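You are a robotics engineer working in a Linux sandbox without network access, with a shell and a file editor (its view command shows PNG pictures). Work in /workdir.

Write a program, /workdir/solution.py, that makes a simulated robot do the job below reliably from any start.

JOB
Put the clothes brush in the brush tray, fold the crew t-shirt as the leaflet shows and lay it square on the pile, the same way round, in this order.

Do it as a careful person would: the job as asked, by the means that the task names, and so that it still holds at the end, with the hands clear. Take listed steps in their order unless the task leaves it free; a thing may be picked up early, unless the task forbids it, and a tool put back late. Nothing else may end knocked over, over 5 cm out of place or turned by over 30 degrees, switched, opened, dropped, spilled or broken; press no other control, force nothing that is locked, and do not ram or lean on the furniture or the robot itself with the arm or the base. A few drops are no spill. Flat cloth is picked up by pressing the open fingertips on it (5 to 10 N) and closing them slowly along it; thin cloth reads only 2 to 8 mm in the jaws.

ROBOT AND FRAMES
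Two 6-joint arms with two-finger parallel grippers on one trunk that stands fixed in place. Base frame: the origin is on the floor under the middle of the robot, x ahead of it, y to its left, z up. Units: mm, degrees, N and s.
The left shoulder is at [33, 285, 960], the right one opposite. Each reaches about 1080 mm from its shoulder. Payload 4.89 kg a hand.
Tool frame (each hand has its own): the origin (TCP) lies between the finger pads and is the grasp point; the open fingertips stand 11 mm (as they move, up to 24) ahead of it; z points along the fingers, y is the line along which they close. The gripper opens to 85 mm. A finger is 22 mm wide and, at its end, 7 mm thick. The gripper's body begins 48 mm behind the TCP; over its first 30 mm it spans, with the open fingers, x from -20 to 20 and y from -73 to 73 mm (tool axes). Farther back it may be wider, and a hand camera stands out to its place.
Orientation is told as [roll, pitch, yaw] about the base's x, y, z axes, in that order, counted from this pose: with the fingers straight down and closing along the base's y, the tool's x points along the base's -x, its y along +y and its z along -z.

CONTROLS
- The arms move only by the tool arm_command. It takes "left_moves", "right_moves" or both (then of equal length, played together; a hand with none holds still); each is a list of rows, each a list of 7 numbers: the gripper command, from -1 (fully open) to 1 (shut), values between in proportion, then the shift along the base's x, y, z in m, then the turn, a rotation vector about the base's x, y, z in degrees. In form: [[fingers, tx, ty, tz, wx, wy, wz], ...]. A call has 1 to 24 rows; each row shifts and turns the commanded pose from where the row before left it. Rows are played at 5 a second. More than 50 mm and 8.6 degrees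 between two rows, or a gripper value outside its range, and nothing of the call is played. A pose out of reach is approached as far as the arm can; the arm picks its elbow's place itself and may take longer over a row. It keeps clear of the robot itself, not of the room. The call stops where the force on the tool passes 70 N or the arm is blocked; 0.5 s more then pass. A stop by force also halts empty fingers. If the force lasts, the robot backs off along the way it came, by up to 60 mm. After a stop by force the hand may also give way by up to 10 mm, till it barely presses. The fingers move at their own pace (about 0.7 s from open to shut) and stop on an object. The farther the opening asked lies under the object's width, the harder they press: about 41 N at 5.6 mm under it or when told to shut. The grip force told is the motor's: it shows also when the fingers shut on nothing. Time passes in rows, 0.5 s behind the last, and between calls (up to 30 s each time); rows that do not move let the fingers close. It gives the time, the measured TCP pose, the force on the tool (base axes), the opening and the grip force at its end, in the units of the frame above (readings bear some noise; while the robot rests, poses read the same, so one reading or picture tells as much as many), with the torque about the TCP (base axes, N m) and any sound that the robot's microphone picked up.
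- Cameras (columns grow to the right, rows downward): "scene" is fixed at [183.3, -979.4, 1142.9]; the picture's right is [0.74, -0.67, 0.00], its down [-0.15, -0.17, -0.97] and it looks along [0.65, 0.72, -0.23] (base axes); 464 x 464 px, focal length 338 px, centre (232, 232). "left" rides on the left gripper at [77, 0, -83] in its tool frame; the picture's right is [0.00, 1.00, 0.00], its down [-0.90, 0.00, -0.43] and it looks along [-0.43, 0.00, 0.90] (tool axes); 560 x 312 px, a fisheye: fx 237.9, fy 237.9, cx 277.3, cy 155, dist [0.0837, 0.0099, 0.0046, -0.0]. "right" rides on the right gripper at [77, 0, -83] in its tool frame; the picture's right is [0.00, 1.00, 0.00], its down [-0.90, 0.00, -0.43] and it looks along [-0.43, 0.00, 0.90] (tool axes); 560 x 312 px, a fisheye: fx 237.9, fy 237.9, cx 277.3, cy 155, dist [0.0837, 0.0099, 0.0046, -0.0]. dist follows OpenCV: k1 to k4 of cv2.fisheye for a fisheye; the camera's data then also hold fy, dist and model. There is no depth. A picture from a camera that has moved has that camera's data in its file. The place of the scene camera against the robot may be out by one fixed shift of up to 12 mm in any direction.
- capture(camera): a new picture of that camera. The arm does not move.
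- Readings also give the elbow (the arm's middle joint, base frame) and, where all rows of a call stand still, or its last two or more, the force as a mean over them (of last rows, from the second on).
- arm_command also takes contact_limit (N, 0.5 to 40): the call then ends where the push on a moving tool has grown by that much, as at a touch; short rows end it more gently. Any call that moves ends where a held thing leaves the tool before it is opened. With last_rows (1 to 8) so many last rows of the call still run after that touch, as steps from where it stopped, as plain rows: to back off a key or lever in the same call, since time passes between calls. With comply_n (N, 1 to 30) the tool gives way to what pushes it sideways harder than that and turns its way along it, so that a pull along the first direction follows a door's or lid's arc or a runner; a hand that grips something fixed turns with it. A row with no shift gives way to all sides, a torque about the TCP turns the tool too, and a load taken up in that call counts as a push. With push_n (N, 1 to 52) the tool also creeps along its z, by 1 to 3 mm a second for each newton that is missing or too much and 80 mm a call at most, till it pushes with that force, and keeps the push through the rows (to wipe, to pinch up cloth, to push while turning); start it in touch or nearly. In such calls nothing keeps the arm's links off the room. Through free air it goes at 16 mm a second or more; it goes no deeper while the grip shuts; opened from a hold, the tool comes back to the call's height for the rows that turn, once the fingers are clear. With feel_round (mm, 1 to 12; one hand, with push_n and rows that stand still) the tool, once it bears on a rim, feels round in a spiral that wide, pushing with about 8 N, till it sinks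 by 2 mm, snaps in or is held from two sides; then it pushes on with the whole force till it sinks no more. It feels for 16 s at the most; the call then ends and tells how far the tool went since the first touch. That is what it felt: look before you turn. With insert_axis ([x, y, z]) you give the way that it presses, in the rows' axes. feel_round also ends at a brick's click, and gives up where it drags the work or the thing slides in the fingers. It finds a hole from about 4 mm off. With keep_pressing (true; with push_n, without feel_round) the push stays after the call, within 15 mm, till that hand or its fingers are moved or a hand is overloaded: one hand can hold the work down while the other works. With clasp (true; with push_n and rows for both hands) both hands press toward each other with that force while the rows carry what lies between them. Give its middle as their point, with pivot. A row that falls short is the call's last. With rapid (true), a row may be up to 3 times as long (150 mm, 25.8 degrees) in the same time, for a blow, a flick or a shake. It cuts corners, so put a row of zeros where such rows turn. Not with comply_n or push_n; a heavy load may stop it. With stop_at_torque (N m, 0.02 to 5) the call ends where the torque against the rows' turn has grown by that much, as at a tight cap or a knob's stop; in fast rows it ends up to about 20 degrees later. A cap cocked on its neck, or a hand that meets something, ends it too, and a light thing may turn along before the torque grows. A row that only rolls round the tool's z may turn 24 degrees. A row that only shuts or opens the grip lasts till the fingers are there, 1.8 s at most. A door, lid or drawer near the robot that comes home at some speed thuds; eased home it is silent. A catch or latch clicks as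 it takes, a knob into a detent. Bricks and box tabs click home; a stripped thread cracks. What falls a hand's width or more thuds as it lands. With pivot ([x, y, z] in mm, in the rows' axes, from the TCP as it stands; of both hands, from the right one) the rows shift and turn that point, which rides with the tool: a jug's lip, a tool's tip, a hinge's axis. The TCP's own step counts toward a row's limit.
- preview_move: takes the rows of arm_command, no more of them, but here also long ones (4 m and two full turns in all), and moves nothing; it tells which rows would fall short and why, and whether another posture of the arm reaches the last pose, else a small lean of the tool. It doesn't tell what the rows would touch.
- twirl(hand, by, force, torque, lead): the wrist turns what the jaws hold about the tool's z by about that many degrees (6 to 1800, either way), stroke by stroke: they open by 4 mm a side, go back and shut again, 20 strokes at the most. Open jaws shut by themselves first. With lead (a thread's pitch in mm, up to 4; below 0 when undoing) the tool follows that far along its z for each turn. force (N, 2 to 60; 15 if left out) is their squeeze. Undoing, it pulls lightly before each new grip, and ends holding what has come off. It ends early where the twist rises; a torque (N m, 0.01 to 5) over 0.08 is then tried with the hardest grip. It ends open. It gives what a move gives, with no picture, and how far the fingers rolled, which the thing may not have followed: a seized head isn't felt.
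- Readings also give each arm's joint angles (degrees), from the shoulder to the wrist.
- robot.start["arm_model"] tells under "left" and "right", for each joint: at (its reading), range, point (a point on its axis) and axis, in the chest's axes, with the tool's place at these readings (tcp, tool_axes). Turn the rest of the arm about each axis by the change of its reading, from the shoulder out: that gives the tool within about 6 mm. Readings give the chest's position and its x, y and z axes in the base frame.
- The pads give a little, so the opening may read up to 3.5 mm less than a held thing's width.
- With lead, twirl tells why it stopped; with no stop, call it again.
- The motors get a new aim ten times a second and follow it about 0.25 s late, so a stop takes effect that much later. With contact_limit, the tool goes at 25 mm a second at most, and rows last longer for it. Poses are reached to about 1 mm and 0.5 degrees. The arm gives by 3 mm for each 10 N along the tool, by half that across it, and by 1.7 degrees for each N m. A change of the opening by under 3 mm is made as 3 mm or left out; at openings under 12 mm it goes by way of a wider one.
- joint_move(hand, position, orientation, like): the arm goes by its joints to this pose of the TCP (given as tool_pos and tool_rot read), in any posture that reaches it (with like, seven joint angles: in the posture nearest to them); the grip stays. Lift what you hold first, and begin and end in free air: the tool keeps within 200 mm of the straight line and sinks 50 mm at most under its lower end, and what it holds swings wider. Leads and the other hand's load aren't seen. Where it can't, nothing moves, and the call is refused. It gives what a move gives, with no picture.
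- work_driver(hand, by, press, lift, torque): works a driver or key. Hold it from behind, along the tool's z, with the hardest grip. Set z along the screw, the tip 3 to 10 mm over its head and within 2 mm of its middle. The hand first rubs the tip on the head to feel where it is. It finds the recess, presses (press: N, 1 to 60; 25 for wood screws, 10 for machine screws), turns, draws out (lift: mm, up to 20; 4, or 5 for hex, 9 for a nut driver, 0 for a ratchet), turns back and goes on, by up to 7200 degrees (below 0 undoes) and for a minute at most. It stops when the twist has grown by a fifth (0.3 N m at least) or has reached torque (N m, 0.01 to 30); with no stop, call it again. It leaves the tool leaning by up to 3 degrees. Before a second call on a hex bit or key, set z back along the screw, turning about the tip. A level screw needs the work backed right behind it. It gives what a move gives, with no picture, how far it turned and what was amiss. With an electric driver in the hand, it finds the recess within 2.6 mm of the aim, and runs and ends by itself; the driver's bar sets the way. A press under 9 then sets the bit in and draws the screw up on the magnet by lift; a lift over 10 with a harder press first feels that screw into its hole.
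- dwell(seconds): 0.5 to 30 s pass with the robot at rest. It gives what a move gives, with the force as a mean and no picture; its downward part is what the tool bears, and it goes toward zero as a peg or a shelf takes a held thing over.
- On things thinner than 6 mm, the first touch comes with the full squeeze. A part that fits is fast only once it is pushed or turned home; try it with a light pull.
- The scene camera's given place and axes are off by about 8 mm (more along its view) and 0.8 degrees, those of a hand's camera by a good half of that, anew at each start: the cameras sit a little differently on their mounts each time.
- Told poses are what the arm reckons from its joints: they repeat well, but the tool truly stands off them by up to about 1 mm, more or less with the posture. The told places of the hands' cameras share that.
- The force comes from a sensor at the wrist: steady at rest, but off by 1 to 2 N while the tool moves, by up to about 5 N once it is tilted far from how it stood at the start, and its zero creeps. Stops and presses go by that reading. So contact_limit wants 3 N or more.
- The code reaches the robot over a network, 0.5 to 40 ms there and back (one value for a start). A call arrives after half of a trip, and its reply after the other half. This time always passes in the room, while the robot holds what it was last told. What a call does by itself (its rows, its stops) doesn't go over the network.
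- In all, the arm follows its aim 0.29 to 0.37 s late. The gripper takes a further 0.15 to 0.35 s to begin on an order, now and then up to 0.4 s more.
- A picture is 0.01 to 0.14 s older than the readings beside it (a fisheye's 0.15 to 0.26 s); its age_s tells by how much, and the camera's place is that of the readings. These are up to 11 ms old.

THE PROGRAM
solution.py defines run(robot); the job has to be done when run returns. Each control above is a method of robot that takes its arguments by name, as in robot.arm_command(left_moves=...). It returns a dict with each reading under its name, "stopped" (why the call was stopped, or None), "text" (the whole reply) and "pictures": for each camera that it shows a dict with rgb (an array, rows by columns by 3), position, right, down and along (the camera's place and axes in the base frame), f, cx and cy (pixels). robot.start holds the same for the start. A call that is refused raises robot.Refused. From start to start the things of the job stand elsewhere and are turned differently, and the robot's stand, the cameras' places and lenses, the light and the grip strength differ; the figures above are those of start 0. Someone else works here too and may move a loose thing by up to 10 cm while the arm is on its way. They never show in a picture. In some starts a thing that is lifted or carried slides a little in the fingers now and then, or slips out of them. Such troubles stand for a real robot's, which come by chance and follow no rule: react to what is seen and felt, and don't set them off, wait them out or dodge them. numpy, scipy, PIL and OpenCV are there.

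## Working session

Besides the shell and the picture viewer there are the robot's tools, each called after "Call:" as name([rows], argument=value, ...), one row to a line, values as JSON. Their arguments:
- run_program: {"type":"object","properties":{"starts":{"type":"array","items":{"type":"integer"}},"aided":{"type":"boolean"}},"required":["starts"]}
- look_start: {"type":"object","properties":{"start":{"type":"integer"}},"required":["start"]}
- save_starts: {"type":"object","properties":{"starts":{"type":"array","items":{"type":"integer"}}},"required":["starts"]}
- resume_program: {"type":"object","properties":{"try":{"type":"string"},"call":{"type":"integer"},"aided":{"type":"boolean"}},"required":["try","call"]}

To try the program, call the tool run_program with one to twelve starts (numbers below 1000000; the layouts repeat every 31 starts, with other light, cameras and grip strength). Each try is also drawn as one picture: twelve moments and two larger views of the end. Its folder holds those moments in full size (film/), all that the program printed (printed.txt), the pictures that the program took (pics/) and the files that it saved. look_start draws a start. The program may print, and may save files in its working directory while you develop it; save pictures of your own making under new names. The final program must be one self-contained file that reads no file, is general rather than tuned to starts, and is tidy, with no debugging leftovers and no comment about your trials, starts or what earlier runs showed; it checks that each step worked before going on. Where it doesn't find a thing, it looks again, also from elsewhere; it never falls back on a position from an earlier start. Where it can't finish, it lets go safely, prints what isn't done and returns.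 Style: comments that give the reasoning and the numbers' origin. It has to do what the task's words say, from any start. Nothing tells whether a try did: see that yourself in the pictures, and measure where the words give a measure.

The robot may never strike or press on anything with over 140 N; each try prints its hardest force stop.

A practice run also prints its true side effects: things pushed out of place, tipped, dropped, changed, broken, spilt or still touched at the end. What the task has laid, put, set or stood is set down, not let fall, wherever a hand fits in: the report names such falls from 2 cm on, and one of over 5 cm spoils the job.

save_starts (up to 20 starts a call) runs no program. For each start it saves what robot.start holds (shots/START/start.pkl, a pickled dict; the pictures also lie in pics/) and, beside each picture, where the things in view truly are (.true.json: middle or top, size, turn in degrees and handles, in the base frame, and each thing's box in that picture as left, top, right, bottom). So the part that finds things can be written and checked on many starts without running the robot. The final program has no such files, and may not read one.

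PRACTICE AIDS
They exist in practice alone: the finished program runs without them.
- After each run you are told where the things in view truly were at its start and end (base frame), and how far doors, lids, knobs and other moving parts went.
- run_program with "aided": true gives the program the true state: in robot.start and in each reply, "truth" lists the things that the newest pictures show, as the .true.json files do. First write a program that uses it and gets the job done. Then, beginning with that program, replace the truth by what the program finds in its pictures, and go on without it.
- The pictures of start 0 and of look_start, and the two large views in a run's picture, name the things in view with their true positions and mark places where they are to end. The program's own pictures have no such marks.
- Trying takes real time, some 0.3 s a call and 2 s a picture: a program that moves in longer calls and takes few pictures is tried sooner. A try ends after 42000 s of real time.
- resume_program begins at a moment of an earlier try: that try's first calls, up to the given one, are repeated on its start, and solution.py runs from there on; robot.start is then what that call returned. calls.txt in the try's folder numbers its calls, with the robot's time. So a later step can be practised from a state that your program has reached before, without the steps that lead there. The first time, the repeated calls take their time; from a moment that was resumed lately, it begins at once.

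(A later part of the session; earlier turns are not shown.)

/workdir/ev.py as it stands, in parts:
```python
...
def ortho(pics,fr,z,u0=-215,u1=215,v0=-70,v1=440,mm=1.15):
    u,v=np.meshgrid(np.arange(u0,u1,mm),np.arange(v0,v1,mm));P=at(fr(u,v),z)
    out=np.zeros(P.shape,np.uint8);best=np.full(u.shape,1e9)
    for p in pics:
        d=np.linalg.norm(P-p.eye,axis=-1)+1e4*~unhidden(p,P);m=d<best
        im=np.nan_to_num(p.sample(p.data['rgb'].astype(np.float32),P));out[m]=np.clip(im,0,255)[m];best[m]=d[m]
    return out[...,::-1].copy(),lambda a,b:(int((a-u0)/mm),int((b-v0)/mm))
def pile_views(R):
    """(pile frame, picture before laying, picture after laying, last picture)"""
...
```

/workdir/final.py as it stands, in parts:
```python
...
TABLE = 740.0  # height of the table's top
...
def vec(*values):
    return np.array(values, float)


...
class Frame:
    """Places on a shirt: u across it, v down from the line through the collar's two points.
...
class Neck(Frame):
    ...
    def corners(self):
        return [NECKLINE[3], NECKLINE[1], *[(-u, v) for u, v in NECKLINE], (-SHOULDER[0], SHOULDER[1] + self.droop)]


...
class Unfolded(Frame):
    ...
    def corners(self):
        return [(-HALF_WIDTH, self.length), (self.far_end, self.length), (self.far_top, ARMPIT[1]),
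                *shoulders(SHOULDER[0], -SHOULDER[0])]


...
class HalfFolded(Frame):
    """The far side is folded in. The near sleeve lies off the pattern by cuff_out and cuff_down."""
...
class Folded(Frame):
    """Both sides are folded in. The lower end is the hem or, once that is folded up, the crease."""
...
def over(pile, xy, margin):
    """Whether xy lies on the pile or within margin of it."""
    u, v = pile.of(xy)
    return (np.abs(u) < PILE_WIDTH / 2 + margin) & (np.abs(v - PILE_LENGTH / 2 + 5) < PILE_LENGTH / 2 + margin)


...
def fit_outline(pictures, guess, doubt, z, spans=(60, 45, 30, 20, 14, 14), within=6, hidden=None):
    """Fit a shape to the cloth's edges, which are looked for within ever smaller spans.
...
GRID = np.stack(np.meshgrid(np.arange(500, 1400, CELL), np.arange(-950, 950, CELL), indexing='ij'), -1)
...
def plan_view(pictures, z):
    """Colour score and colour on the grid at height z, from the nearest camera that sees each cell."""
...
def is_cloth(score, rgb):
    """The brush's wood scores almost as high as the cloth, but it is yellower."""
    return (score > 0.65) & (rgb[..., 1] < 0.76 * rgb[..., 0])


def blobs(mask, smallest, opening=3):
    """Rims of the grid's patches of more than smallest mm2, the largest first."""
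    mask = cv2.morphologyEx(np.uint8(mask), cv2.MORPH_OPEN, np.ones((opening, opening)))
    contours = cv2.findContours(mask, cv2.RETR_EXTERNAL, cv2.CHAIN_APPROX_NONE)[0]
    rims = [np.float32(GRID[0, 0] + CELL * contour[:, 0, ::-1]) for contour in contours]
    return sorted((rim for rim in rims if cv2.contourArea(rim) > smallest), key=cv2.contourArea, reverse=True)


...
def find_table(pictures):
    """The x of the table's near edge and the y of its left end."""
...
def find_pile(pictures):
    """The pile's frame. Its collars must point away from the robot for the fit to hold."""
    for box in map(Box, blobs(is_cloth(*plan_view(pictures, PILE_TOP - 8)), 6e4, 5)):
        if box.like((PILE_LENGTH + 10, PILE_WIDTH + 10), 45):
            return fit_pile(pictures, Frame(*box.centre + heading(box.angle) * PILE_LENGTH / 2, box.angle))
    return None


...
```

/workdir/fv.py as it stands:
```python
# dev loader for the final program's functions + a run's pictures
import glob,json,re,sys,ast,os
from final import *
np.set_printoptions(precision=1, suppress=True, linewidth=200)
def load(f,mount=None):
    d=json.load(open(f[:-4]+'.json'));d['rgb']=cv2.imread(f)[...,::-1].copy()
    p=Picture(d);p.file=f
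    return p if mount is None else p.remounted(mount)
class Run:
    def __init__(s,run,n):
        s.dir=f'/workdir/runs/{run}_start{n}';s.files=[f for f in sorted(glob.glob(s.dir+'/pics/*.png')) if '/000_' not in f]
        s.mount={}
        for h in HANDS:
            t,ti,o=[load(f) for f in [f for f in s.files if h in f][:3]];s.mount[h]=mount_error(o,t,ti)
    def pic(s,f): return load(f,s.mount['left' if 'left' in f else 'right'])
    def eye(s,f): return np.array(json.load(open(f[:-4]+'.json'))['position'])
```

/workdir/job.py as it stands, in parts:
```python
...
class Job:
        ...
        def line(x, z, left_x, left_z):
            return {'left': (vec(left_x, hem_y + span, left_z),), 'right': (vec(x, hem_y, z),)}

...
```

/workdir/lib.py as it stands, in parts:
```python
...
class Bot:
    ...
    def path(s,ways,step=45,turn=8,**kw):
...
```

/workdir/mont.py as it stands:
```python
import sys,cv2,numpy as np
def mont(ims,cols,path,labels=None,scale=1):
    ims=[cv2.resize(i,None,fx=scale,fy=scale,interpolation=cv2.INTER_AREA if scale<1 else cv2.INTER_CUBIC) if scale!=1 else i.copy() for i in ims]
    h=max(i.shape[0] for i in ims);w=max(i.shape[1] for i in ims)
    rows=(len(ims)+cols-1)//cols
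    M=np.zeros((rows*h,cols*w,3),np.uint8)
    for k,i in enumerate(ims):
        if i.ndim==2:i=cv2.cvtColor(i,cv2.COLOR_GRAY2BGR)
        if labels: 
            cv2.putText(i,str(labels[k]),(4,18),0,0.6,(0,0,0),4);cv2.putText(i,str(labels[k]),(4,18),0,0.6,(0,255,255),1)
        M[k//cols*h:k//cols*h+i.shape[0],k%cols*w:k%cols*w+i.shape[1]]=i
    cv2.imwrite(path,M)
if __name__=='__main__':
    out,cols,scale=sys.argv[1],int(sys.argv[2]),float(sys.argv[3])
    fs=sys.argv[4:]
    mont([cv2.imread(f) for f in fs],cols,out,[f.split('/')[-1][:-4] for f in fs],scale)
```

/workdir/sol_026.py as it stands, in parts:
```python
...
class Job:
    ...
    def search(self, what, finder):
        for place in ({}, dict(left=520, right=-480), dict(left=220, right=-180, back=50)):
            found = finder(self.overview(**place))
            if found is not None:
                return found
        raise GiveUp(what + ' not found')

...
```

```bash
cd /workdir; cat > st.py <<'EOF'
# st.py RUN starts... : the five measured stages of the final program's runs, refitted offline
from fv import *
from ev import ortho, pile_views
from mont import mont
def stages(run,s):
    R=Run(run,s);hs=[f for f in R.files if 'scene' not in f]
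    num=lambda f:int(os.path.basename(f)[:3])
    pairs=[(a,b) for a,b in zip(hs,hs[1:]) if 'left' in a and 'right' in b and num(b)==num(a)+1 and abs(R.eye(a)[2]-1290)<12 and abs(R.eye(b)[2]-1290)<12]
    k=max(i for i,f in enumerate(hs) if 'right' in f and abs(R.eye(f)[2]-1250)<8)  # the look at the spread shirt
    pairs=[p for p in pairs if num(p[0])>num(hs[k])]
    return R,hs[k],pairs
def best(pics,guesses,doubt,z,hidden):
    return max((fit_outline(pics,g,doubt,z,hidden=hidden) for g in guesses),key=lambda r:r[1])
def fits(run,s):
    R,sp,pairs=stages(run,s)
    ov=[R.pic(f) for f in R.files if 'scene' not in f][4:6]
    edge,le=find_table(ov); pile=find_pile(ov[1:])
    hid=lambda xy:(over(pile,xy,15) if pile else False)|(xy[:,0]<edge+8)
    out=[]
    for i,p in enumerate(pairs[:5]):
        pics=[R.pic(f) for f in p]
        rim=[r for r in blobs(is_cloth(*plan_view(pics,TABLE+4))&~(over(pile,GRID,45) if pile else False),4e4)][0]
        ty=rim[:,1].max(); xs=rim[rim[:,1]>ty-12,0]
        G=[]
        for dx in (-80,-40,0,40,80):
          for a in ((90,) if i in (0,3,4) else (84,78)):
            po=(xs.mean()+dx,ty,a)
            if i<2: G.append(HalfFolded(*po,142,142,-239,680,8,0))
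            elif i<4: G.append(Folded(*po,145,145,-135,-145,680,680))
            else: G.append(Folded(*po,145,145,-135,-145,360,360))
        d=(30,30,4,25,25,10,10,10,10) if i<2 else (30,30,4,20,20,25,25,8,8) if i<4 else (30,30,4,15,15,15,15,25,25)
        sh,share=best(pics,G,d,TABLE+(6,6,9,9,13)[i],hid)
        out.append((sh,share,pics))
    return R,out
if __name__=='__main__':
    run=sys.argv[1]
    for s in sys.argv[2:]:
        R,out=fits(run,s);ims=[]
        print(s)
        for i,(sh,share,pics) in enumerate(out):
            print('  ',i,vec(*astuple(sh)).round(0),round(share,2))
            im,px=ortho(pics,Frame(*sh.pose),TABLE+(6,6,9,9,16)[i],u0=-400 if i<2 else -200,u1=220 if i<2 else 200,v0=-40,v1=730,mm=1.3)
            c=sh.corners()
            for a,b in zip(c,c[1:]): cv2.line(im,px(*a),px(*b),(0,255,0),1)
            ims.append(im)
        pile,b,a,l=pile_views(R)
        im,px=ortho([R.pic(a)],pile,790,u0=-200,u1=200,v0=-40,v1=730,mm=1.3);cv2.rectangle(im,px(-143,-5),px(143,367),(0,255,0),1);ims.append(im)
        cv2.imwrite(f'v/st_{run}_{s}.png',np.hstack(ims[1:]))
EOF
for s in 2018 2020 2021 2022 2024 2026 2028 2032 2035 2040 2042 2043; do python st.py 027 $s > /tmp/st_$s.txt 2>&1 & done; wait; cat /tmp/st_20*.txt; nproc
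```

```text
2018
   0 [ 724.  495.   94.  132.  154. -239.  685.    8.    0.] 0.79
   1 [ 996.  539.   80.  117.  144. -241.  692.   10.    2.] 0.75
   2 [ 985.  531.   78.  140.  148. -154. -148.  683.  686.] 0.84
   3 [ 774.  554.   89.  140.  156. -153. -141.  685.  687.] 0.89
   4 [ 786.  505.   86.  150.  148. -153. -151.  357.  357.] 0.87
2020
   0 [ 735.  492.   93.  137.  146. -239.  683.    8.    0.] 0.93
   1 [ 999.  530.   80.  131.  131. -240.  688.   11.    0.] 0.81
   2 [ 989.  524.   78.  146.  147. -148. -145.  679.  689.] 0.99
   3 [ 771.  556.   90.  145.  148. -148. -146.  685.  689.] 1.0
   4 [ 772.  502.   90.  147.  160. -147. -150.  354.  356.] 0.98
2021
   0 [ 737.  518.   90.  133.  156. -239.  675.    8.    0.] 0.84
   1 [1036.  548.   80.  158.  115. -231.  680.   10.    4.] 0.78
   2 [1022.  545.   79.  153.  138. -131. -149.  673.  681.] 0.89
   3 [ 800.  606.   92.  147.  148. -132. -150.  679.  681.] 0.9
   4 [ 802.  480.   92.  149.  157. -136. -144.  370.  358.] 0.98
2022
   0 [ 726.  470.   93.  131.  153. -239.  682.    8.    0.] 0.81
   1 [ 999.  511.   80.  124.  138. -243.  690.   10.    1.] 0.73
   2 [ 991.  502.   78.  140.  147. -156. -143.  680.  688.] 0.84
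   3 [ 770.  525.   89.  139.  150. -152. -143.  683.  687.] 0.89
   4 [ 775.  507.   88.  152.  154. -154. -146.  354.  351.] 0.86
2024
   0 [ 722.  494.   93.  133.  148. -239.  683.    8.    0.] 0.86
   1 [ 996.  534.   80.  123.  132. -240.  689.    9.   -2.] 0.79
   2 [ 990.  526.   77.  141.  150. -152. -146.  679.  688.] 0.94
   3 [ 773.  555.   90.  140.  148. -153. -150.  685.  689.] 0.97
   4 [ 772.  508.   90.  148.  153. -148. -150.  356.  355.] 0.97
Traceback (most recent call last):
  File "/workdir/st.py", line 38, in <module>
    R,out=fits(run,s);ims=[]
          ~~~~^^^^^^^
  File "/workdir/st.py", line 15, in fits
    R,sp,pairs=stages(run,s)
               ~~~~~~^^^^^^^
  File "/workdir/st.py", line 9, in stages
    k=max(i for i,f in enumerate(hs) if 'right' in f and abs(R.eye(f)[2]-1250)<8)  # the look at the spread shirt
ValueError: max() iterable argument is empty
2028
   0 [ 710.  499.   91.  147.  162. -239.  682.    8.    0.] 0.9
   1 [1021.  533.   82.  131.  151. -240.  687.    8.   -1.] 0.79
   2 [1018.  526.   80.  157.  153. -141. -136.  681.  687.] 0.94
   3 [ 814.  603.   90.  156.  150. -142. -141.  685.  686.] 0.99
   4 [ 823.  473.   89.  162.  161. -141. -147.  363.  353.] 0.98
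2032
   0 [ 732.  492.   93.  138.  148. -239.  680.    8.    0.] 0.93
   1 [1013.  529.   78.  142.  130. -240.  687.   11.    2.] 0.76
   2 [1001.  522.   77.  145.  144. -128. -158.  678.  687.] 0.97
   3 [ 753.  558.   93.  143.  141. -131. -162.  684.  686.] 1.0
   4 [ 755.  499.   95.  158.  153. -144. -146.  356.  360.] 0.97
2035
   0 [ 720.  498.   94.  136.  151. -239.  685.    8.    0.] 0.75
   1 [1001.  544.   79.  122.  146. -243.  692.   11.    1.] 0.75
   2 [ 992.  536.   77.  143.  154. -144. -144.  682.  689.] 0.84
   3 [ 766.  554.   90.  145.  157. -143. -141.  683.  687.] 0.91
   4 [ 773.  506.   88.  155.  149. -147. -147.  358.  356.] 0.9
2040
   0 [ 730.  461.   93.  137.  147. -239.  682.    8.    0.] 0.93
   1 [1004.  497.   79.  143.  126. -242.  687.   12.    2.] 0.76
   2 [ 995.  491.   77.  146.  144. -145. -152.  680.  689.] 0.96
   3 [ 764.  524.   91.  144.  142. -147. -160.  685.  688.] 0.99
   4 [ 765.  509.   92.  151.  152. -145. -151.  364.  363.] 0.98
2042
   0 [ 714.  498.   92.  140.  157. -239.  680.    8.    0.] 0.86
   1 [1032.  532.   81.  121.  143. -240.  686.    7.   -2.] 0.79
   2 [1025.  526.   79.  146.  151. -148. -141.  678.  685.] 0.86
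   3 [ 822.  602.   89.  147.  155. -147. -138.  682.  685.] 0.9
   4 [ 837.  469.   88.  156.  158. -150. -142.  361.  359.] 0.93
2043
   0 [ 734.  494.   93.  138.  151. -239.  686.    8.    0.] 0.95
   1 [1011.  529.   79.  138.  131. -240.  691.   12.    2.] 0.77
   2 [ 998.  524.   77.  143.  148. -138. -147.  682.  690.] 1.0
   3 [ 758.  556.   91.  143.  147. -136. -151.  685.  690.] 1.0
   4 [ 763.  503.   90.  151.  149. -139. -142.  364.  358.] 0.95
2
```

View /workdir/v/st_027_2018.png

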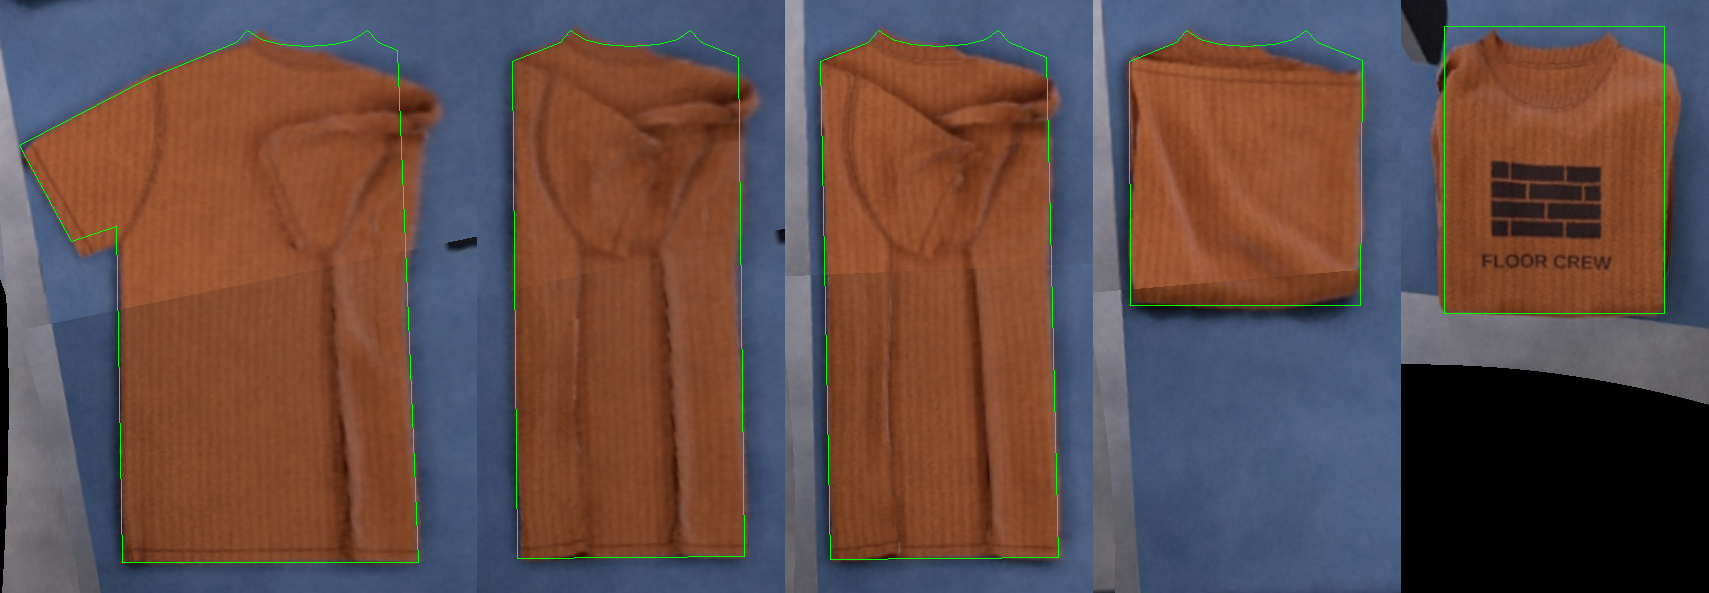

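View /workdir/v/st_027_2043.png

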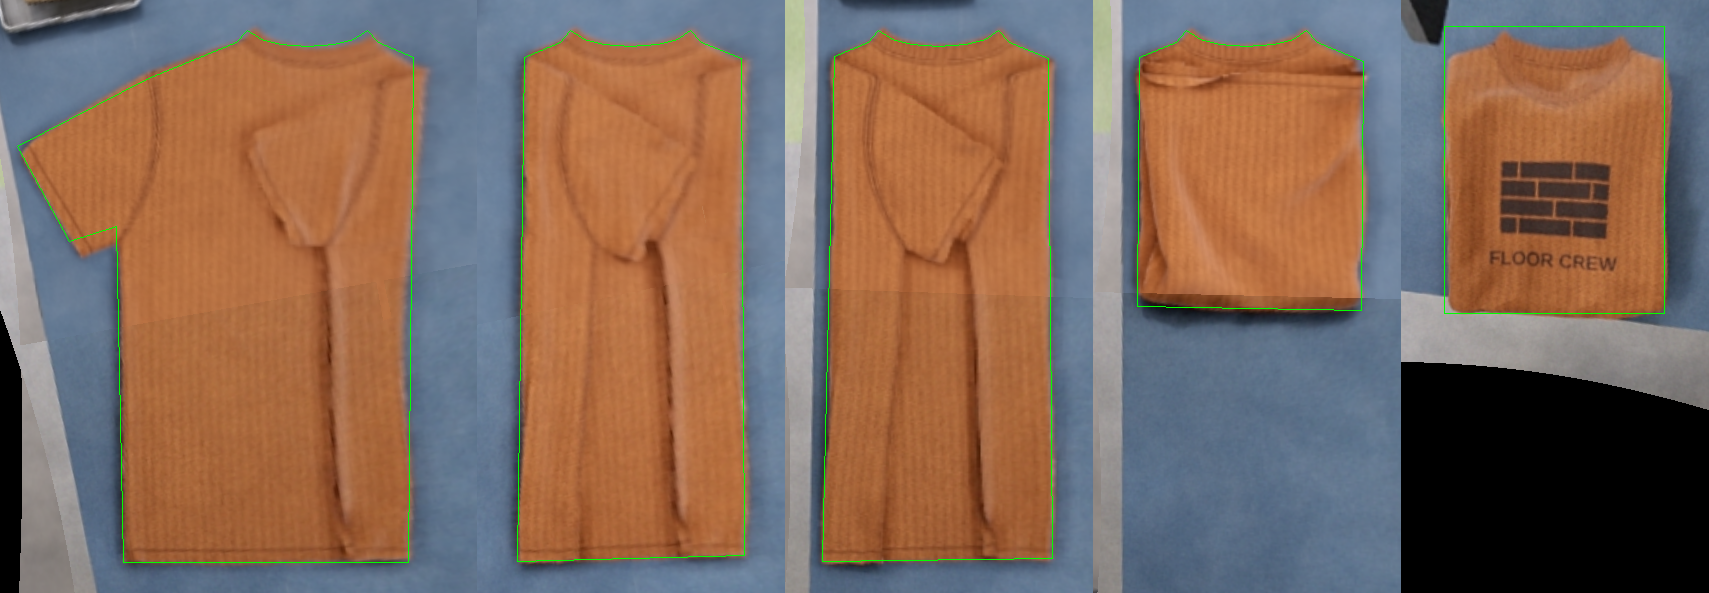

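```bash
cd /workdir; sed -i 's/abs(R.eye(f)\[2\]-1250)<8)/1240<R.eye(f)[2]<1275)/' st.py; cat > st0.py <<'EOF'
from st import *
run=sys.argv[1];ims=[];labs=[]
for s in sys.argv[2:]:
    R,sp,pairs=stages(run,s)
    pics=[R.pic(f) for f in pairs[0]]
    fr=Frame(730,500,90)
    a,px=ortho([R.pic(sp)],fr,TABLE+5,u0=-150,u1=420,v0=-60,v1=360,mm=2.0)
    b,px=ortho(pics,fr,TABLE+5,u0=-150,u1=250,v0=-60,v1=360,mm=2.0)
    ims.append(np.hstack([a,b]));labs.append(s)
mont(ims,3,'v/st0.png',labs)
EOF
python st0.py 027 2018 2020 2021 2022 2024 2026 2028 2032 2035 2040 2042 2043
```

```text
Traceback (most recent call last):
  File "/workdir/st0.py", line 4, in <module>
    R,sp,pairs=stages(run,s)
               ~~~~~~^^^^^^^
  File "/workdir/st.py", line 9, in stages
    k=max(i for i,f in enumerate(hs) if 'right' in f and 1240<R.eye(f)[2]<1275)  # the look at the spread shirt
ValueError: max() iterable argument is empty
```

View /workdir/v/st0.png

```text
The path /workdir/v/st0.png does not exist. Please provide a valid path.
```

```bash
cd /workdir; python -c "
from fv import *
for s in (2026,2018):
  R=Run('027',s)
  print([(os.path.basename(f)[:5],R.eye(f).round().tolist()) for f in R.files if 'scene' not in f])
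"
```

```text
[('002_l', [599.0, 382.0, 1291.0]), ('003_r', [601.0, -300.0, 1291.0]), ('006_l', [599.0, 382.0, 1290.0]), ('007_r', [602.0, -300.0, 1290.0]), ('009_l', [600.0, 382.0, 1290.0]), ('010_r', [601.0, -300.0, 1290.0]), ('012_l', [600.0, 382.0, 1290.0]), ('013_r', [601.0, -300.0, 1290.0]), ('016_l', [600.0, 382.0, 1290.0]), ('017_r', [601.0, -300.0, 1290.0]), ('019_l', [600.0, 382.0, 1290.0]), ('020_r', [601.0, -300.0, 1290.0]), ('024_r', [776.0, -358.0, 1027.0]), ('036_l', [600.0, 382.0, 1290.0]), ('037_r', [601.0, -301.0, 1290.0]), ('041_r', [716.0, -264.0, 1026.0]), ('054_l', [599.0, 382.0, 1290.0]), ('055_r', [601.0, -300.0, 1290.0]), ('060_l', [636.0, -139.0, 988.0]), ('068_l', [643.0, 286.0, 1045.0]), ('078_l', [680.0, 489.0, 1060.0]), ('088_l', [717.0, 790.0, 1060.0]), ('091_l', [600.0, 380.0, 1290.0]), ('092_r', [601.0, -301.0, 1288.0]), ('094_r', [752.0, -362.0, 1229.0]), ('096_l', [600.0, 380.0, 1290.0]), ('097_r', [602.0, -301.0, 1289.0]), ('100_l', [816.0, 427.0, 1080.0]), ('101_r', [800.0, 45.0, 1056.0]), ('103_l', [752.0, 514.0, 882.0]), ('119_r', [611.0, 137.0, 1238.0]), ('123_r', [947.0, -201.0, 830.0]), ('133_l', [599.0, 503.0, 1290.0]), ('134_r', [600.0, -38.0, 1289.0]), ('145_l', [599.0, 532.0, 1289.0]), ('146_r', [601.0, 0.0, 1289.0]), ('149_l', [642.0, 588.0, 881.0]), ('150_r', [642.0, -97.0, 880.0]), ('159_l', [598.0, 534.0, 1289.0]), ('160_r', [601.0, 1.0, 1288.0]), ('169_l', [598.0, 498.0, 1289.0]), ('170_r', [600.0, -42.0, 1288.0]), ('174_l', [774.0, -123.0, 842.0]), ('175_r', [526.0, -127.0, 832.0]), ('186_l', [770.0, 120.0, 1095.0]), ('187_r', [522.0, 119.0, 1081.0]), ('194_l', [598.0, 434.0, 1289.0]), ('195_r', [601.0, -104.0, 1290.0]), ('198_r', [744.0, -363.0, 1228.0]), ('206_r', [671.0, -79.0, 1227.0]), ('209_l', [776.0, 143.0, 882.0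]), ('210_r', [570.0, 157.0, 850.0]), ('227_r', [677.0, -85.0, 1228.0]), ('234_r', [746.0, -363.0, 1228.0]), ('236_l', [712.0, 788.0, 1059.0]), ('245_l', [678.0, 485.0, 1059.0])]
[('002_l', [600.0, 381.0, 1290.0]), ('003_r', [600.0, -300.0, 1291.0]), ('006_l', [600.0, 381.0, 1290.0]), ('007_r', [601.0, -301.0, 1290.0]), ('009_l', [600.0, 382.0, 1289.0]), ('010_r', [601.0, -300.0, 1291.0]), ('012_l', [600.0, 382.0, 1289.0]), ('013_r', [601.0, -300.0, 1291.0]), ('016_l', [600.0, 382.0, 1289.0]), ('017_r', [601.0, -300.0, 1291.0]), ('019_l', [600.0, 382.0, 1289.0]), ('020_r', [601.0, -300.0, 1291.0]), ('024_r', [774.0, -391.0, 1026.0]), ('037_l', [601.0, 382.0, 1290.0]), ('038_r', [601.0, -300.0, 1290.0]), ('043_l', [614.0, -182.0, 988.0]), ('051_l', [658.0, 205.0, 1045.0]), ('060_l', [693.0, 409.0, 1061.0]), ('070_l', [714.0, 699.0, 1060.0]), ('072_l', [599.0, 381.0, 1291.0]), ('073_r', [602.0, -299.0, 1290.0]), ('076_r', [750.0, -387.0, 1230.0]), ('078_l', [600.0, 381.0, 1291.0]), ('079_r', [600.0, -300.0, 1290.0]), ('081_l', [818.0, 333.0, 1081.0]), ('082_r', [812.0, -42.0, 1071.0]), ('085_l', [752.0, 416.0, 882.0]), ('103_r', [619.0, 80.0, 1249.0]), ('106_r', [946.0, -257.0, 846.0]), ('118_l', [597.0, 436.0, 1291.0]), ('119_r', [601.0, -104.0, 1289.0]), ('129_l', [597.0, 476.0, 1291.0]), ('130_r', [603.0, -49.0, 1290.0]), ('134_r', [632.0, -154.0, 882.0]), ('143_l', [596.0, 481.0, 1291.0]), ('144_r', [601.0, -50.0, 1290.0]), ('153_l', [596.0, 497.0, 1292.0]), ('154_r', [602.0, -45.0, 1289.0]), ('158_l', [770.0, -129.0, 844.0]), ('159_r', [523.0, -127.0, 832.0]), ('170_l', [770.0, 122.0, 1102.0]), ('171_r', [521.0, 126.0, 1086.0]), ('178_l', [596.0, 436.0, 1292.0]), ('179_r', [602.0, -102.0, 1290.0]), ('182_r', [754.0, -388.0, 1229.0]), ('189_r', [670.0, -79.0, 1228.0]),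 ('192_l', [770.0, 146.0, 885.0]), ('193_r', [566.0, 165.0, 851.0]), ('210_r', [672.0, -82.0, 1228.0]), ('217_r', [754.0, -389.0, 1228.0]), ('219_l', [709.0, 699.0, 1062.0]), ('228_l', [690.0, 404.0, 1063.0])]
```

```bash
cd /workdir; sed -i 's/1240<R.eye(f)\[2\]<1275)/1215<R.eye(f)[2]<1275 and R.eye(f)[1]>20)/' st.py; python st0.py 027 2018 2020 2021 2022 2024 2026 2028 2032 2035 2040 2042 2043; python st.py 027 2026
```

```text
2026
   0 [ 740.  559.   92.  124.  150. -239.  686.    8.    0.] 0.91
   1 [1011.  592.   79.  115.  134. -237.  690.   12.    0.] 0.81
   2 [ 994.  585.   77.  130.  153. -144. -139.  680.  688.] 0.92
   3 [ 765.  560.   90.  133.  146. -141. -148.  686.  688.] 0.96
   4 [ 771.  501.   88.  146.  151. -146. -138.  355.  356.] 0.97
```

View /workdir/v/st0.png

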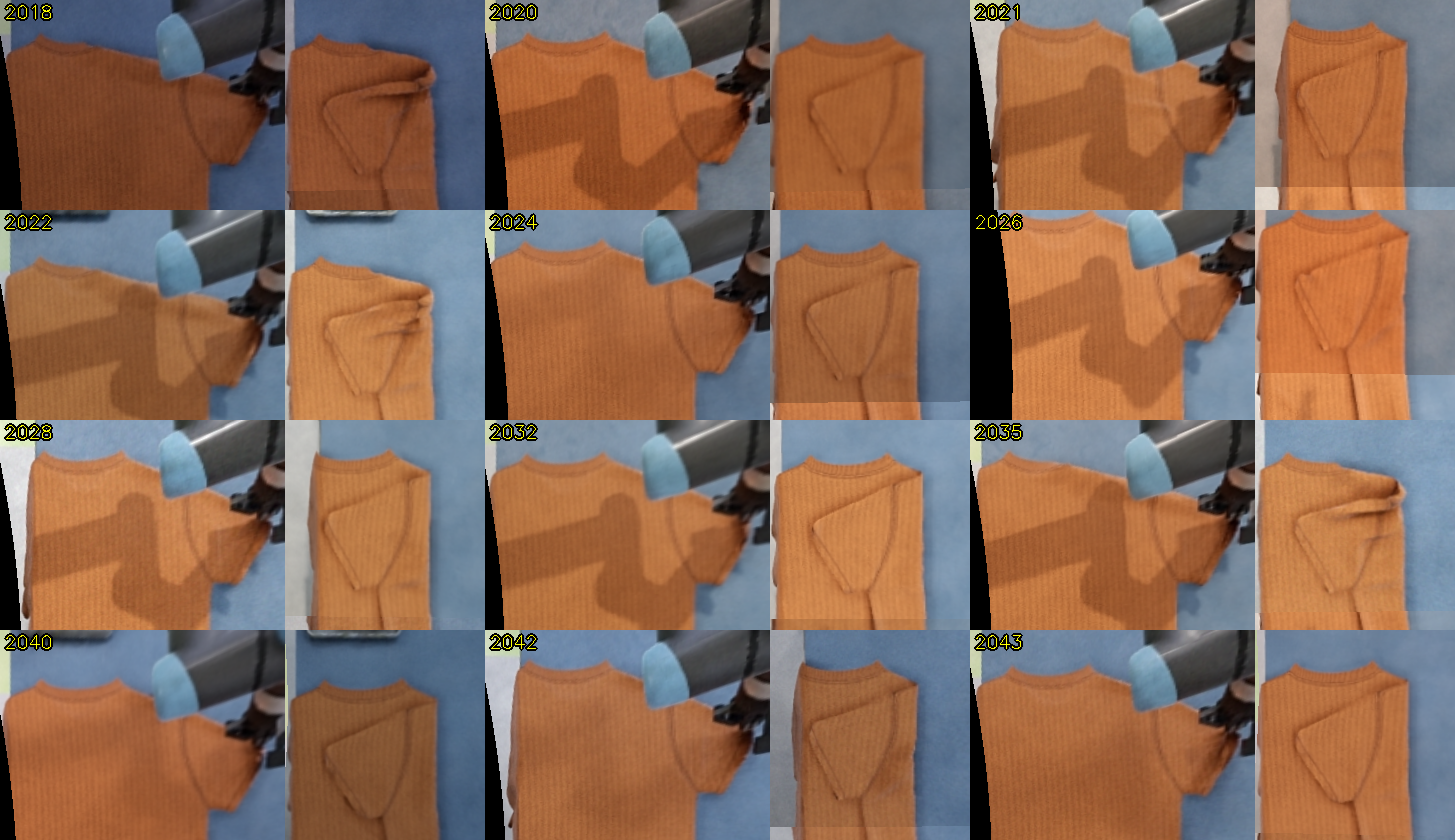

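```bash
cd /workdir; grep -n "def " sol_026.py | sed -n 60,140p; ls runs | grep -E "^02[26]"
```

```text
521:def find_heap(pictures, pile):
527:def find_neck(pictures, pile):
549:def chest(picture, frame, z, margin):
558:def find_chest(picture, patch, guess, z, margin=60):
573:def log(*a):
575:def start_no(): return int(re.findall(r'start(\d+)', os.getcwd())[-1])
576:def truth(r):
579:def rep(arms, m=''):
582:def logtruth(arms, only=None):
586:def scene(arms):
600:def mirrored(point, a, b):
605:def sink(turn, gap):
613:    def __init__(self, place, turn, gap, layers, floor=TABLE, rim=None, force=6.5):
619:def bite(hand, point, inward, depth, gap, layers, yaw, least=0):
632:    def __init__(self, robot):
638:    def look(self, *ways, **poses):
642:    def overview(self, *ways, left=380, right=-300, back=0):
645:    def search(self, what, finder):
652:    def survey(self):
662:    def locate_pile(self):
665:    def view_pile(self, guess):
672:    def see_pile(self, guess):
677:    def see_print(self, guess):
689:    def see_tray(self, pictures):
692:    def look_into_tray(self):
707:    def stow_brush(self):
708:        def nearest_brush(pictures):
727:    def take_brush(self, hand, top, angle):
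751:    def holds_brush(self, hand):
754:    def free_spot(self, pictures):
766:    def set_brush_down(self, hand, spot, angle, floor):
775:    def brush_into_tray(self):
785:    def shift_tray(self, centre, angle):
789:        def grip(centre, angle, up=0):
810:    def press(self, spots):
833:    def pinch(self, spots, closer=0.0, lift=14):
855:    def let_go(self, *hands, gap=34, onward=vec(0, 0)):
865:    def peek(self, *hands):
870:    def fit(self, pictures, outline, guess, doubt, z, covered=lambda xy: False):
877:    def measure(self, outline, guess, doubt, z):
882:    def pile_side(self):
887:    def spread(self):
909:        def line(x, z, left_x, left_z):
931:    def carry_flap(self, goals, yaws, onward):
942:    def fold_far_side(self, p):
953:    def slide(self, frame, goal, points):
968:    def push_far(self, p):
984:    def fold_near_side(self, p):
1008:    def draw_near(self, p):
1017:    def pinch_end(self, p, gap, depth, layers, inset):
1030:    def fold_hem(self, p):
1042:        def way(frame, along, height, part):
1066:    def push_pile(self, goal):
1078:        def pose(part, back=0.0, up=0.0):
1092:    def bring_pile(self, p):
1106:    def turn_over(self, p):
1119:        def holding(place, yaw, height, pitch, upright=1, toed=1):
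1140:    def return_pile(self, _):
1151:    def inspect(self):
1157:def variant(k):
1164:def run(robot):
022_start1030
022_start1073
022_start1100
022_start1129
022_start1158
022_start1205
022_start847
022_start868
022_start908
022_start953
022_start962
022_start994
026_start1209
026_start1244
026_start1272
026_start1312
026_start1348
026_start1366
026_start1418
026_start1444
026_start1479
026_start1500
026_start1543
026_start1558
```

```bash
cd /workdir; python - <<'EOF'
import re
s=open('sol_026.py').read()
for name in ('take_from_heap','spread','take_shirt','take_up'):
    m=re.search(r'\n    def %s\(.*?(?=\n    def )'%name,s,re.S)
    if m: print(m.group(0))
EOF
cat eq.py | head -60
```

```text
    def spread(self):
        arms, edge = self.arms, self.edge
        heap = self.search('shirt', lambda pictures: find_heap(pictures, self.pile))
        middle = (heap.min(0) + heap.max(0)) / 2
        for back, side in ((225, 0), (190, 40), (260, -40)):
            eyes = [vec(heap[:, 0].max() - back, middle[1] + side + y, 1080) for y in (200, -170)]
            pictures = self.look(left=eye_at(eyes[0], 0, 7.5), right=eye_at(eyes[1], 0, 7.5))
            necks = [neck for picture in pictures if (neck := find_neck([picture], self.pile))]
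            log('necks', [(n.origin, round(n.angle, 1)) for n in necks])
            if necks:
                break
        else:
            raise GiveUp("the shirt's collar was not found")
        neck = Frame(*np.mean([[*each.origin, each.angle] for each in necks], 0))
        cuff, tab = heap[(vec(1, -0.45) @ neck.of(heap)).argmin()], neck(141.5, 113)
        log('cuff', neck.of(cuff))
        self.pinch({'left': bite('left', cuff + 2 * neck.up, neck.angle - 58, 38, 40, 2, neck.angle + 32),
                    'right': Spot(tab, leaning('right', at(tab, TABLE + 28), neck.angle, neck.angle + 19, least=25), 40, 0, TABLE + 21, force=0)})

        hem_y = max(self.pile_side() + 65, min(self.left_end - 825, -150))
        span, ahead, high = 512.0, CUFF[0] - HEM[0], TABLE + 440

        def line(x, z, left_x, left_z):
            return {'left': (vec(left_x, hem_y + span, left_z),), 'right': (vec(x, hem_y, z),)}

        arms.move({'left': (arms.tip('left') + (-60, 40, 155),), 'right': (arms.tip('right') + (-80, -60, 175),)},
                  {'left': (vec(edge, hem_y + span - 45, high + ahead), tool(60)), 'right': (vec(edge, hem_y + 20, high), tool(-15))})
        rep(arms, 'up')
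        arms.go(left=(vec(edge - 150, hem_y + span, high + ahead), tool(90)), right=(vec(edge - 150, hem_y, high), tool(-30)), step=30)
        rep(arms, 'hang'); self.peek('right')
        arms.move(line(edge - 90, TABLE + 37, edge - 90 + 0.3 * ahead, TABLE + 37 + ahead), line(edge + 40, TABLE + 42, edge + 40 + ahead, TABLE + 42))
        rep(arms, 'edge')
        far = vec(edge + 520, hem_y + span, TABLE + 20)
        while stretch('left', far, tool(90, 34, 6)) > 800:
            far[0] -= 5
        tips, yaws = {'left': far, 'right': far - (ahead, span, 0)}, {'left': 90, 'right': -30}
        halfway = {hand: (arms.tip(hand) + tips[hand]) / 2 for hand in HANDS}
        arms.move(*[{hand: (way[hand], leaning(hand, way[hand], yaws[hand])) for hand in HANDS} for way in (halfway, tips)], step=36)
        rep(arms, 'far')
        self.let_go('right', gap=45, onward=vec(V['sweep'], 0))
        pictures = self.look(right=eye_at(vec(620, hem_y + 230, 1250), 0, 10))
        return self.fit(pictures, open_outline, [*Frame.about(far, CUFF, 90).origin, 90, 240, 245, 680], [30, 30, 5, 15, 15, 8], TABLE + 4,
                        lambda xy: np.linalg.norm(xy - far[:2], axis=1) < 230)

# compare the motions of the run-026 program and the final one, with the finders stubbed
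import sys
args=sys.argv[1:];sys.argv=sys.argv[:1]
exec(open('mock.py').read())
import types,io,contextlib
class Rec(M):
    def __init__(s,n): super().__init__(n); s.track=[]
    def arm_command(s,**k):
        r=super().arm_command(**k); r['stopped']=None
        for h in HANDS:
            if s.l[h+'_finger_gap']<3: r[h+'_finger_gap']=s.l[h+'_finger_gap']=s.shut
        s.track.append((s.step,np.r_[r['left_tool_pos'],r['left_tool_rot'],r['left_finger_gap'],r['right_tool_pos'],r['right_tool_rot'],r['right_finger_gap']],len(k.get('left_moves') or k.get('right_moves'))));return r
def play(path,n,new):
    d=f'/tmp/mock/x_start{n}';os.makedirs(d,exist_ok=True);os.chdir(d)
    G={};exec(compile(open(path).read(),path,'exec'),G)
    r=Rec(n);r.shut=6.;T={t['name']:t for t in r.start['truth']}
    c=T['orange crew t-shirt']['centre'];dx,dy=round(c[0]-845),round(c[1]-15);b=T['clothes brush']['centre']
    F,vec=G['Frame'],G['vec'];pile=F.about(vec(b[0]+14,b[1]-12),(0,181),(-10,0,13)[n%3])
    G['find_pile']=lambda *a:pile;G['fit_pile']=lambda p,g:g
    G['find_heap']=lambda *a:np.array([[650+dx,-310+dy],[1052+dx,100+dy],[815+dx,370+dy]],float)
    G['find_neck']=lambda *a:F(1051+dx,59+dy,1.3);G['edge_offsets']=lambda pic,pts,*a:np.zeros(len(pts))+2;G['chest']=lambda *a:None
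    G['Arms'].picture=lambda s,h:None
    G['mount_error']=lambda *a:np.zeros(6);G['find_table']=lambda p:(600.+dx,650.+dy)
    tray=types.SimpleNamespace(centre=vec(725+dx,345+dy),angle=97.,size=vec(180,95));G['find_tray']=lambda *a:types.SimpleNamespace(**vars(job.tray or tray))
    st={'top':vec(b[0],b[1],812),'a':12.}
    G['find_brush']=lambda *a:(st['top'].copy(),st['a']);G['Job'].free_spot=lambda s,p:vec(700,-100)
    old=G['Job'].set_brush_down
    def sbd(s,hand,spot,angle,*a):
        old(s,hand,spot,angle,*a);st['top']=vec(*spot[:2],775);st['a']=angle
    G['Job'].set_brush_down=sbd
    job=G['Job'](r)
    if new:
        G['fit_outline']=lambda pics,g,*a,**k:(g,1);G['find_chest']=lambda p,pa,g,z:g
        steps=[job.survey,job.stow_brush,job.park_tray,lambda:(job.take_from_heap(),job.spread()),job.fold_far_side,job.push_away,job.fold_near_side,job.draw_near,job.fold_hem,job.bring_pile,job.lay_on_pile,job.return_pile,job.return_tray,job.leave]
    else:
        G['fit_outline']=lambda pics,o,g,*a,**k:(np.array(g,float),None,np.zeros(3));G['find_chest']=lambda p,pa,g,z:(g,1)
        for k in('fit_stack','scene','logtruth','log'):G[k]=lambda *a:None
        G['Job'].inspect=lambda s:None;G['V'].update(sweep=45,slant=60,cuff=-70,toe=0);P={}
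        def ch(f):
            def g():P['p']=f(P['p'])
            return g
        def park():P['home']=job.tray.centre.copy(),job.tray.angle;job.shift_tray(vec(job.edge+115,job.left_end-50),180)
        steps=[job.survey,job.stow_brush,park,lambda:(job.locate_pile(),P.update(p=job.spread())),*map(ch,(job.fold_far_side,job.push_far,job.fold_near_side,job.draw_near,job.fold_hem,job.bring_pile,job.turn_over,job.return_pile)),lambda:(job.look_into_tray(),job.shift_tray(*P['home']))]
    for i,f in enumerate(steps):
        r.step=i;r.shut=42. if i==1 else 6.;f()
    return r
if __name__=='__main__':
  np.set_printoptions(precision=0,suppress=True,linewidth=200)
  for n in map(int,args):
    a,b=play('/workdir/sol_026.py',n,0),play('/workdir/final.py',n,1);print('== start',n,a.l['t'],b.l['t'])
    for i in range(14):
        A,B=[[t for t in r.track if t[0]==i] for r in(a,b)]
        if len(A)==len(B): print(i,len(A),'max diff per call',np.array([np.abs(x[1]-y[1]).max() for x,y in zip(A,B)]),'rows',[y[2]-x[2] for x,y in zip(A,B) if x[2]!=y[2]])
        else: print(i,len(A),len(B),'nearest',np.array([min(np.abs(x[1]-y[1]).max() for x in A or B) for y in B]))
```

```bash
cd /workdir; cat > sp.py <<'EOF'
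from fv import *
from ev import ortho
from mont import mont
ims=[];labs=[]
for run in sys.argv[1:]:
  for d in sorted(glob.glob(f'runs/{run}_start*')):
    fs=[f for f in sorted(glob.glob(d+'/pics/*_right.png')) if '/000_' not in f]
    eye=lambda f:np.array(json.load(open(f[:-4]+'.json'))['position'])
    c=[f for f in fs if 1215<eye(f)[2]<1275 and eye(f)[1]>20 and eye(f)[0]<640]
    if not c: continue
    a,px=ortho([load(c[0])],Frame(730,500,90),TABLE+5,u0=-150,u1=420,v0=-80,v1=330,mm=2.4)
    ims.append(a);labs.append(d[5:].replace('_start',' '))
mont(ims,6,'v/sp.png',labs)
EOF
python sp.py 022 026
```

```text
(no output)
```

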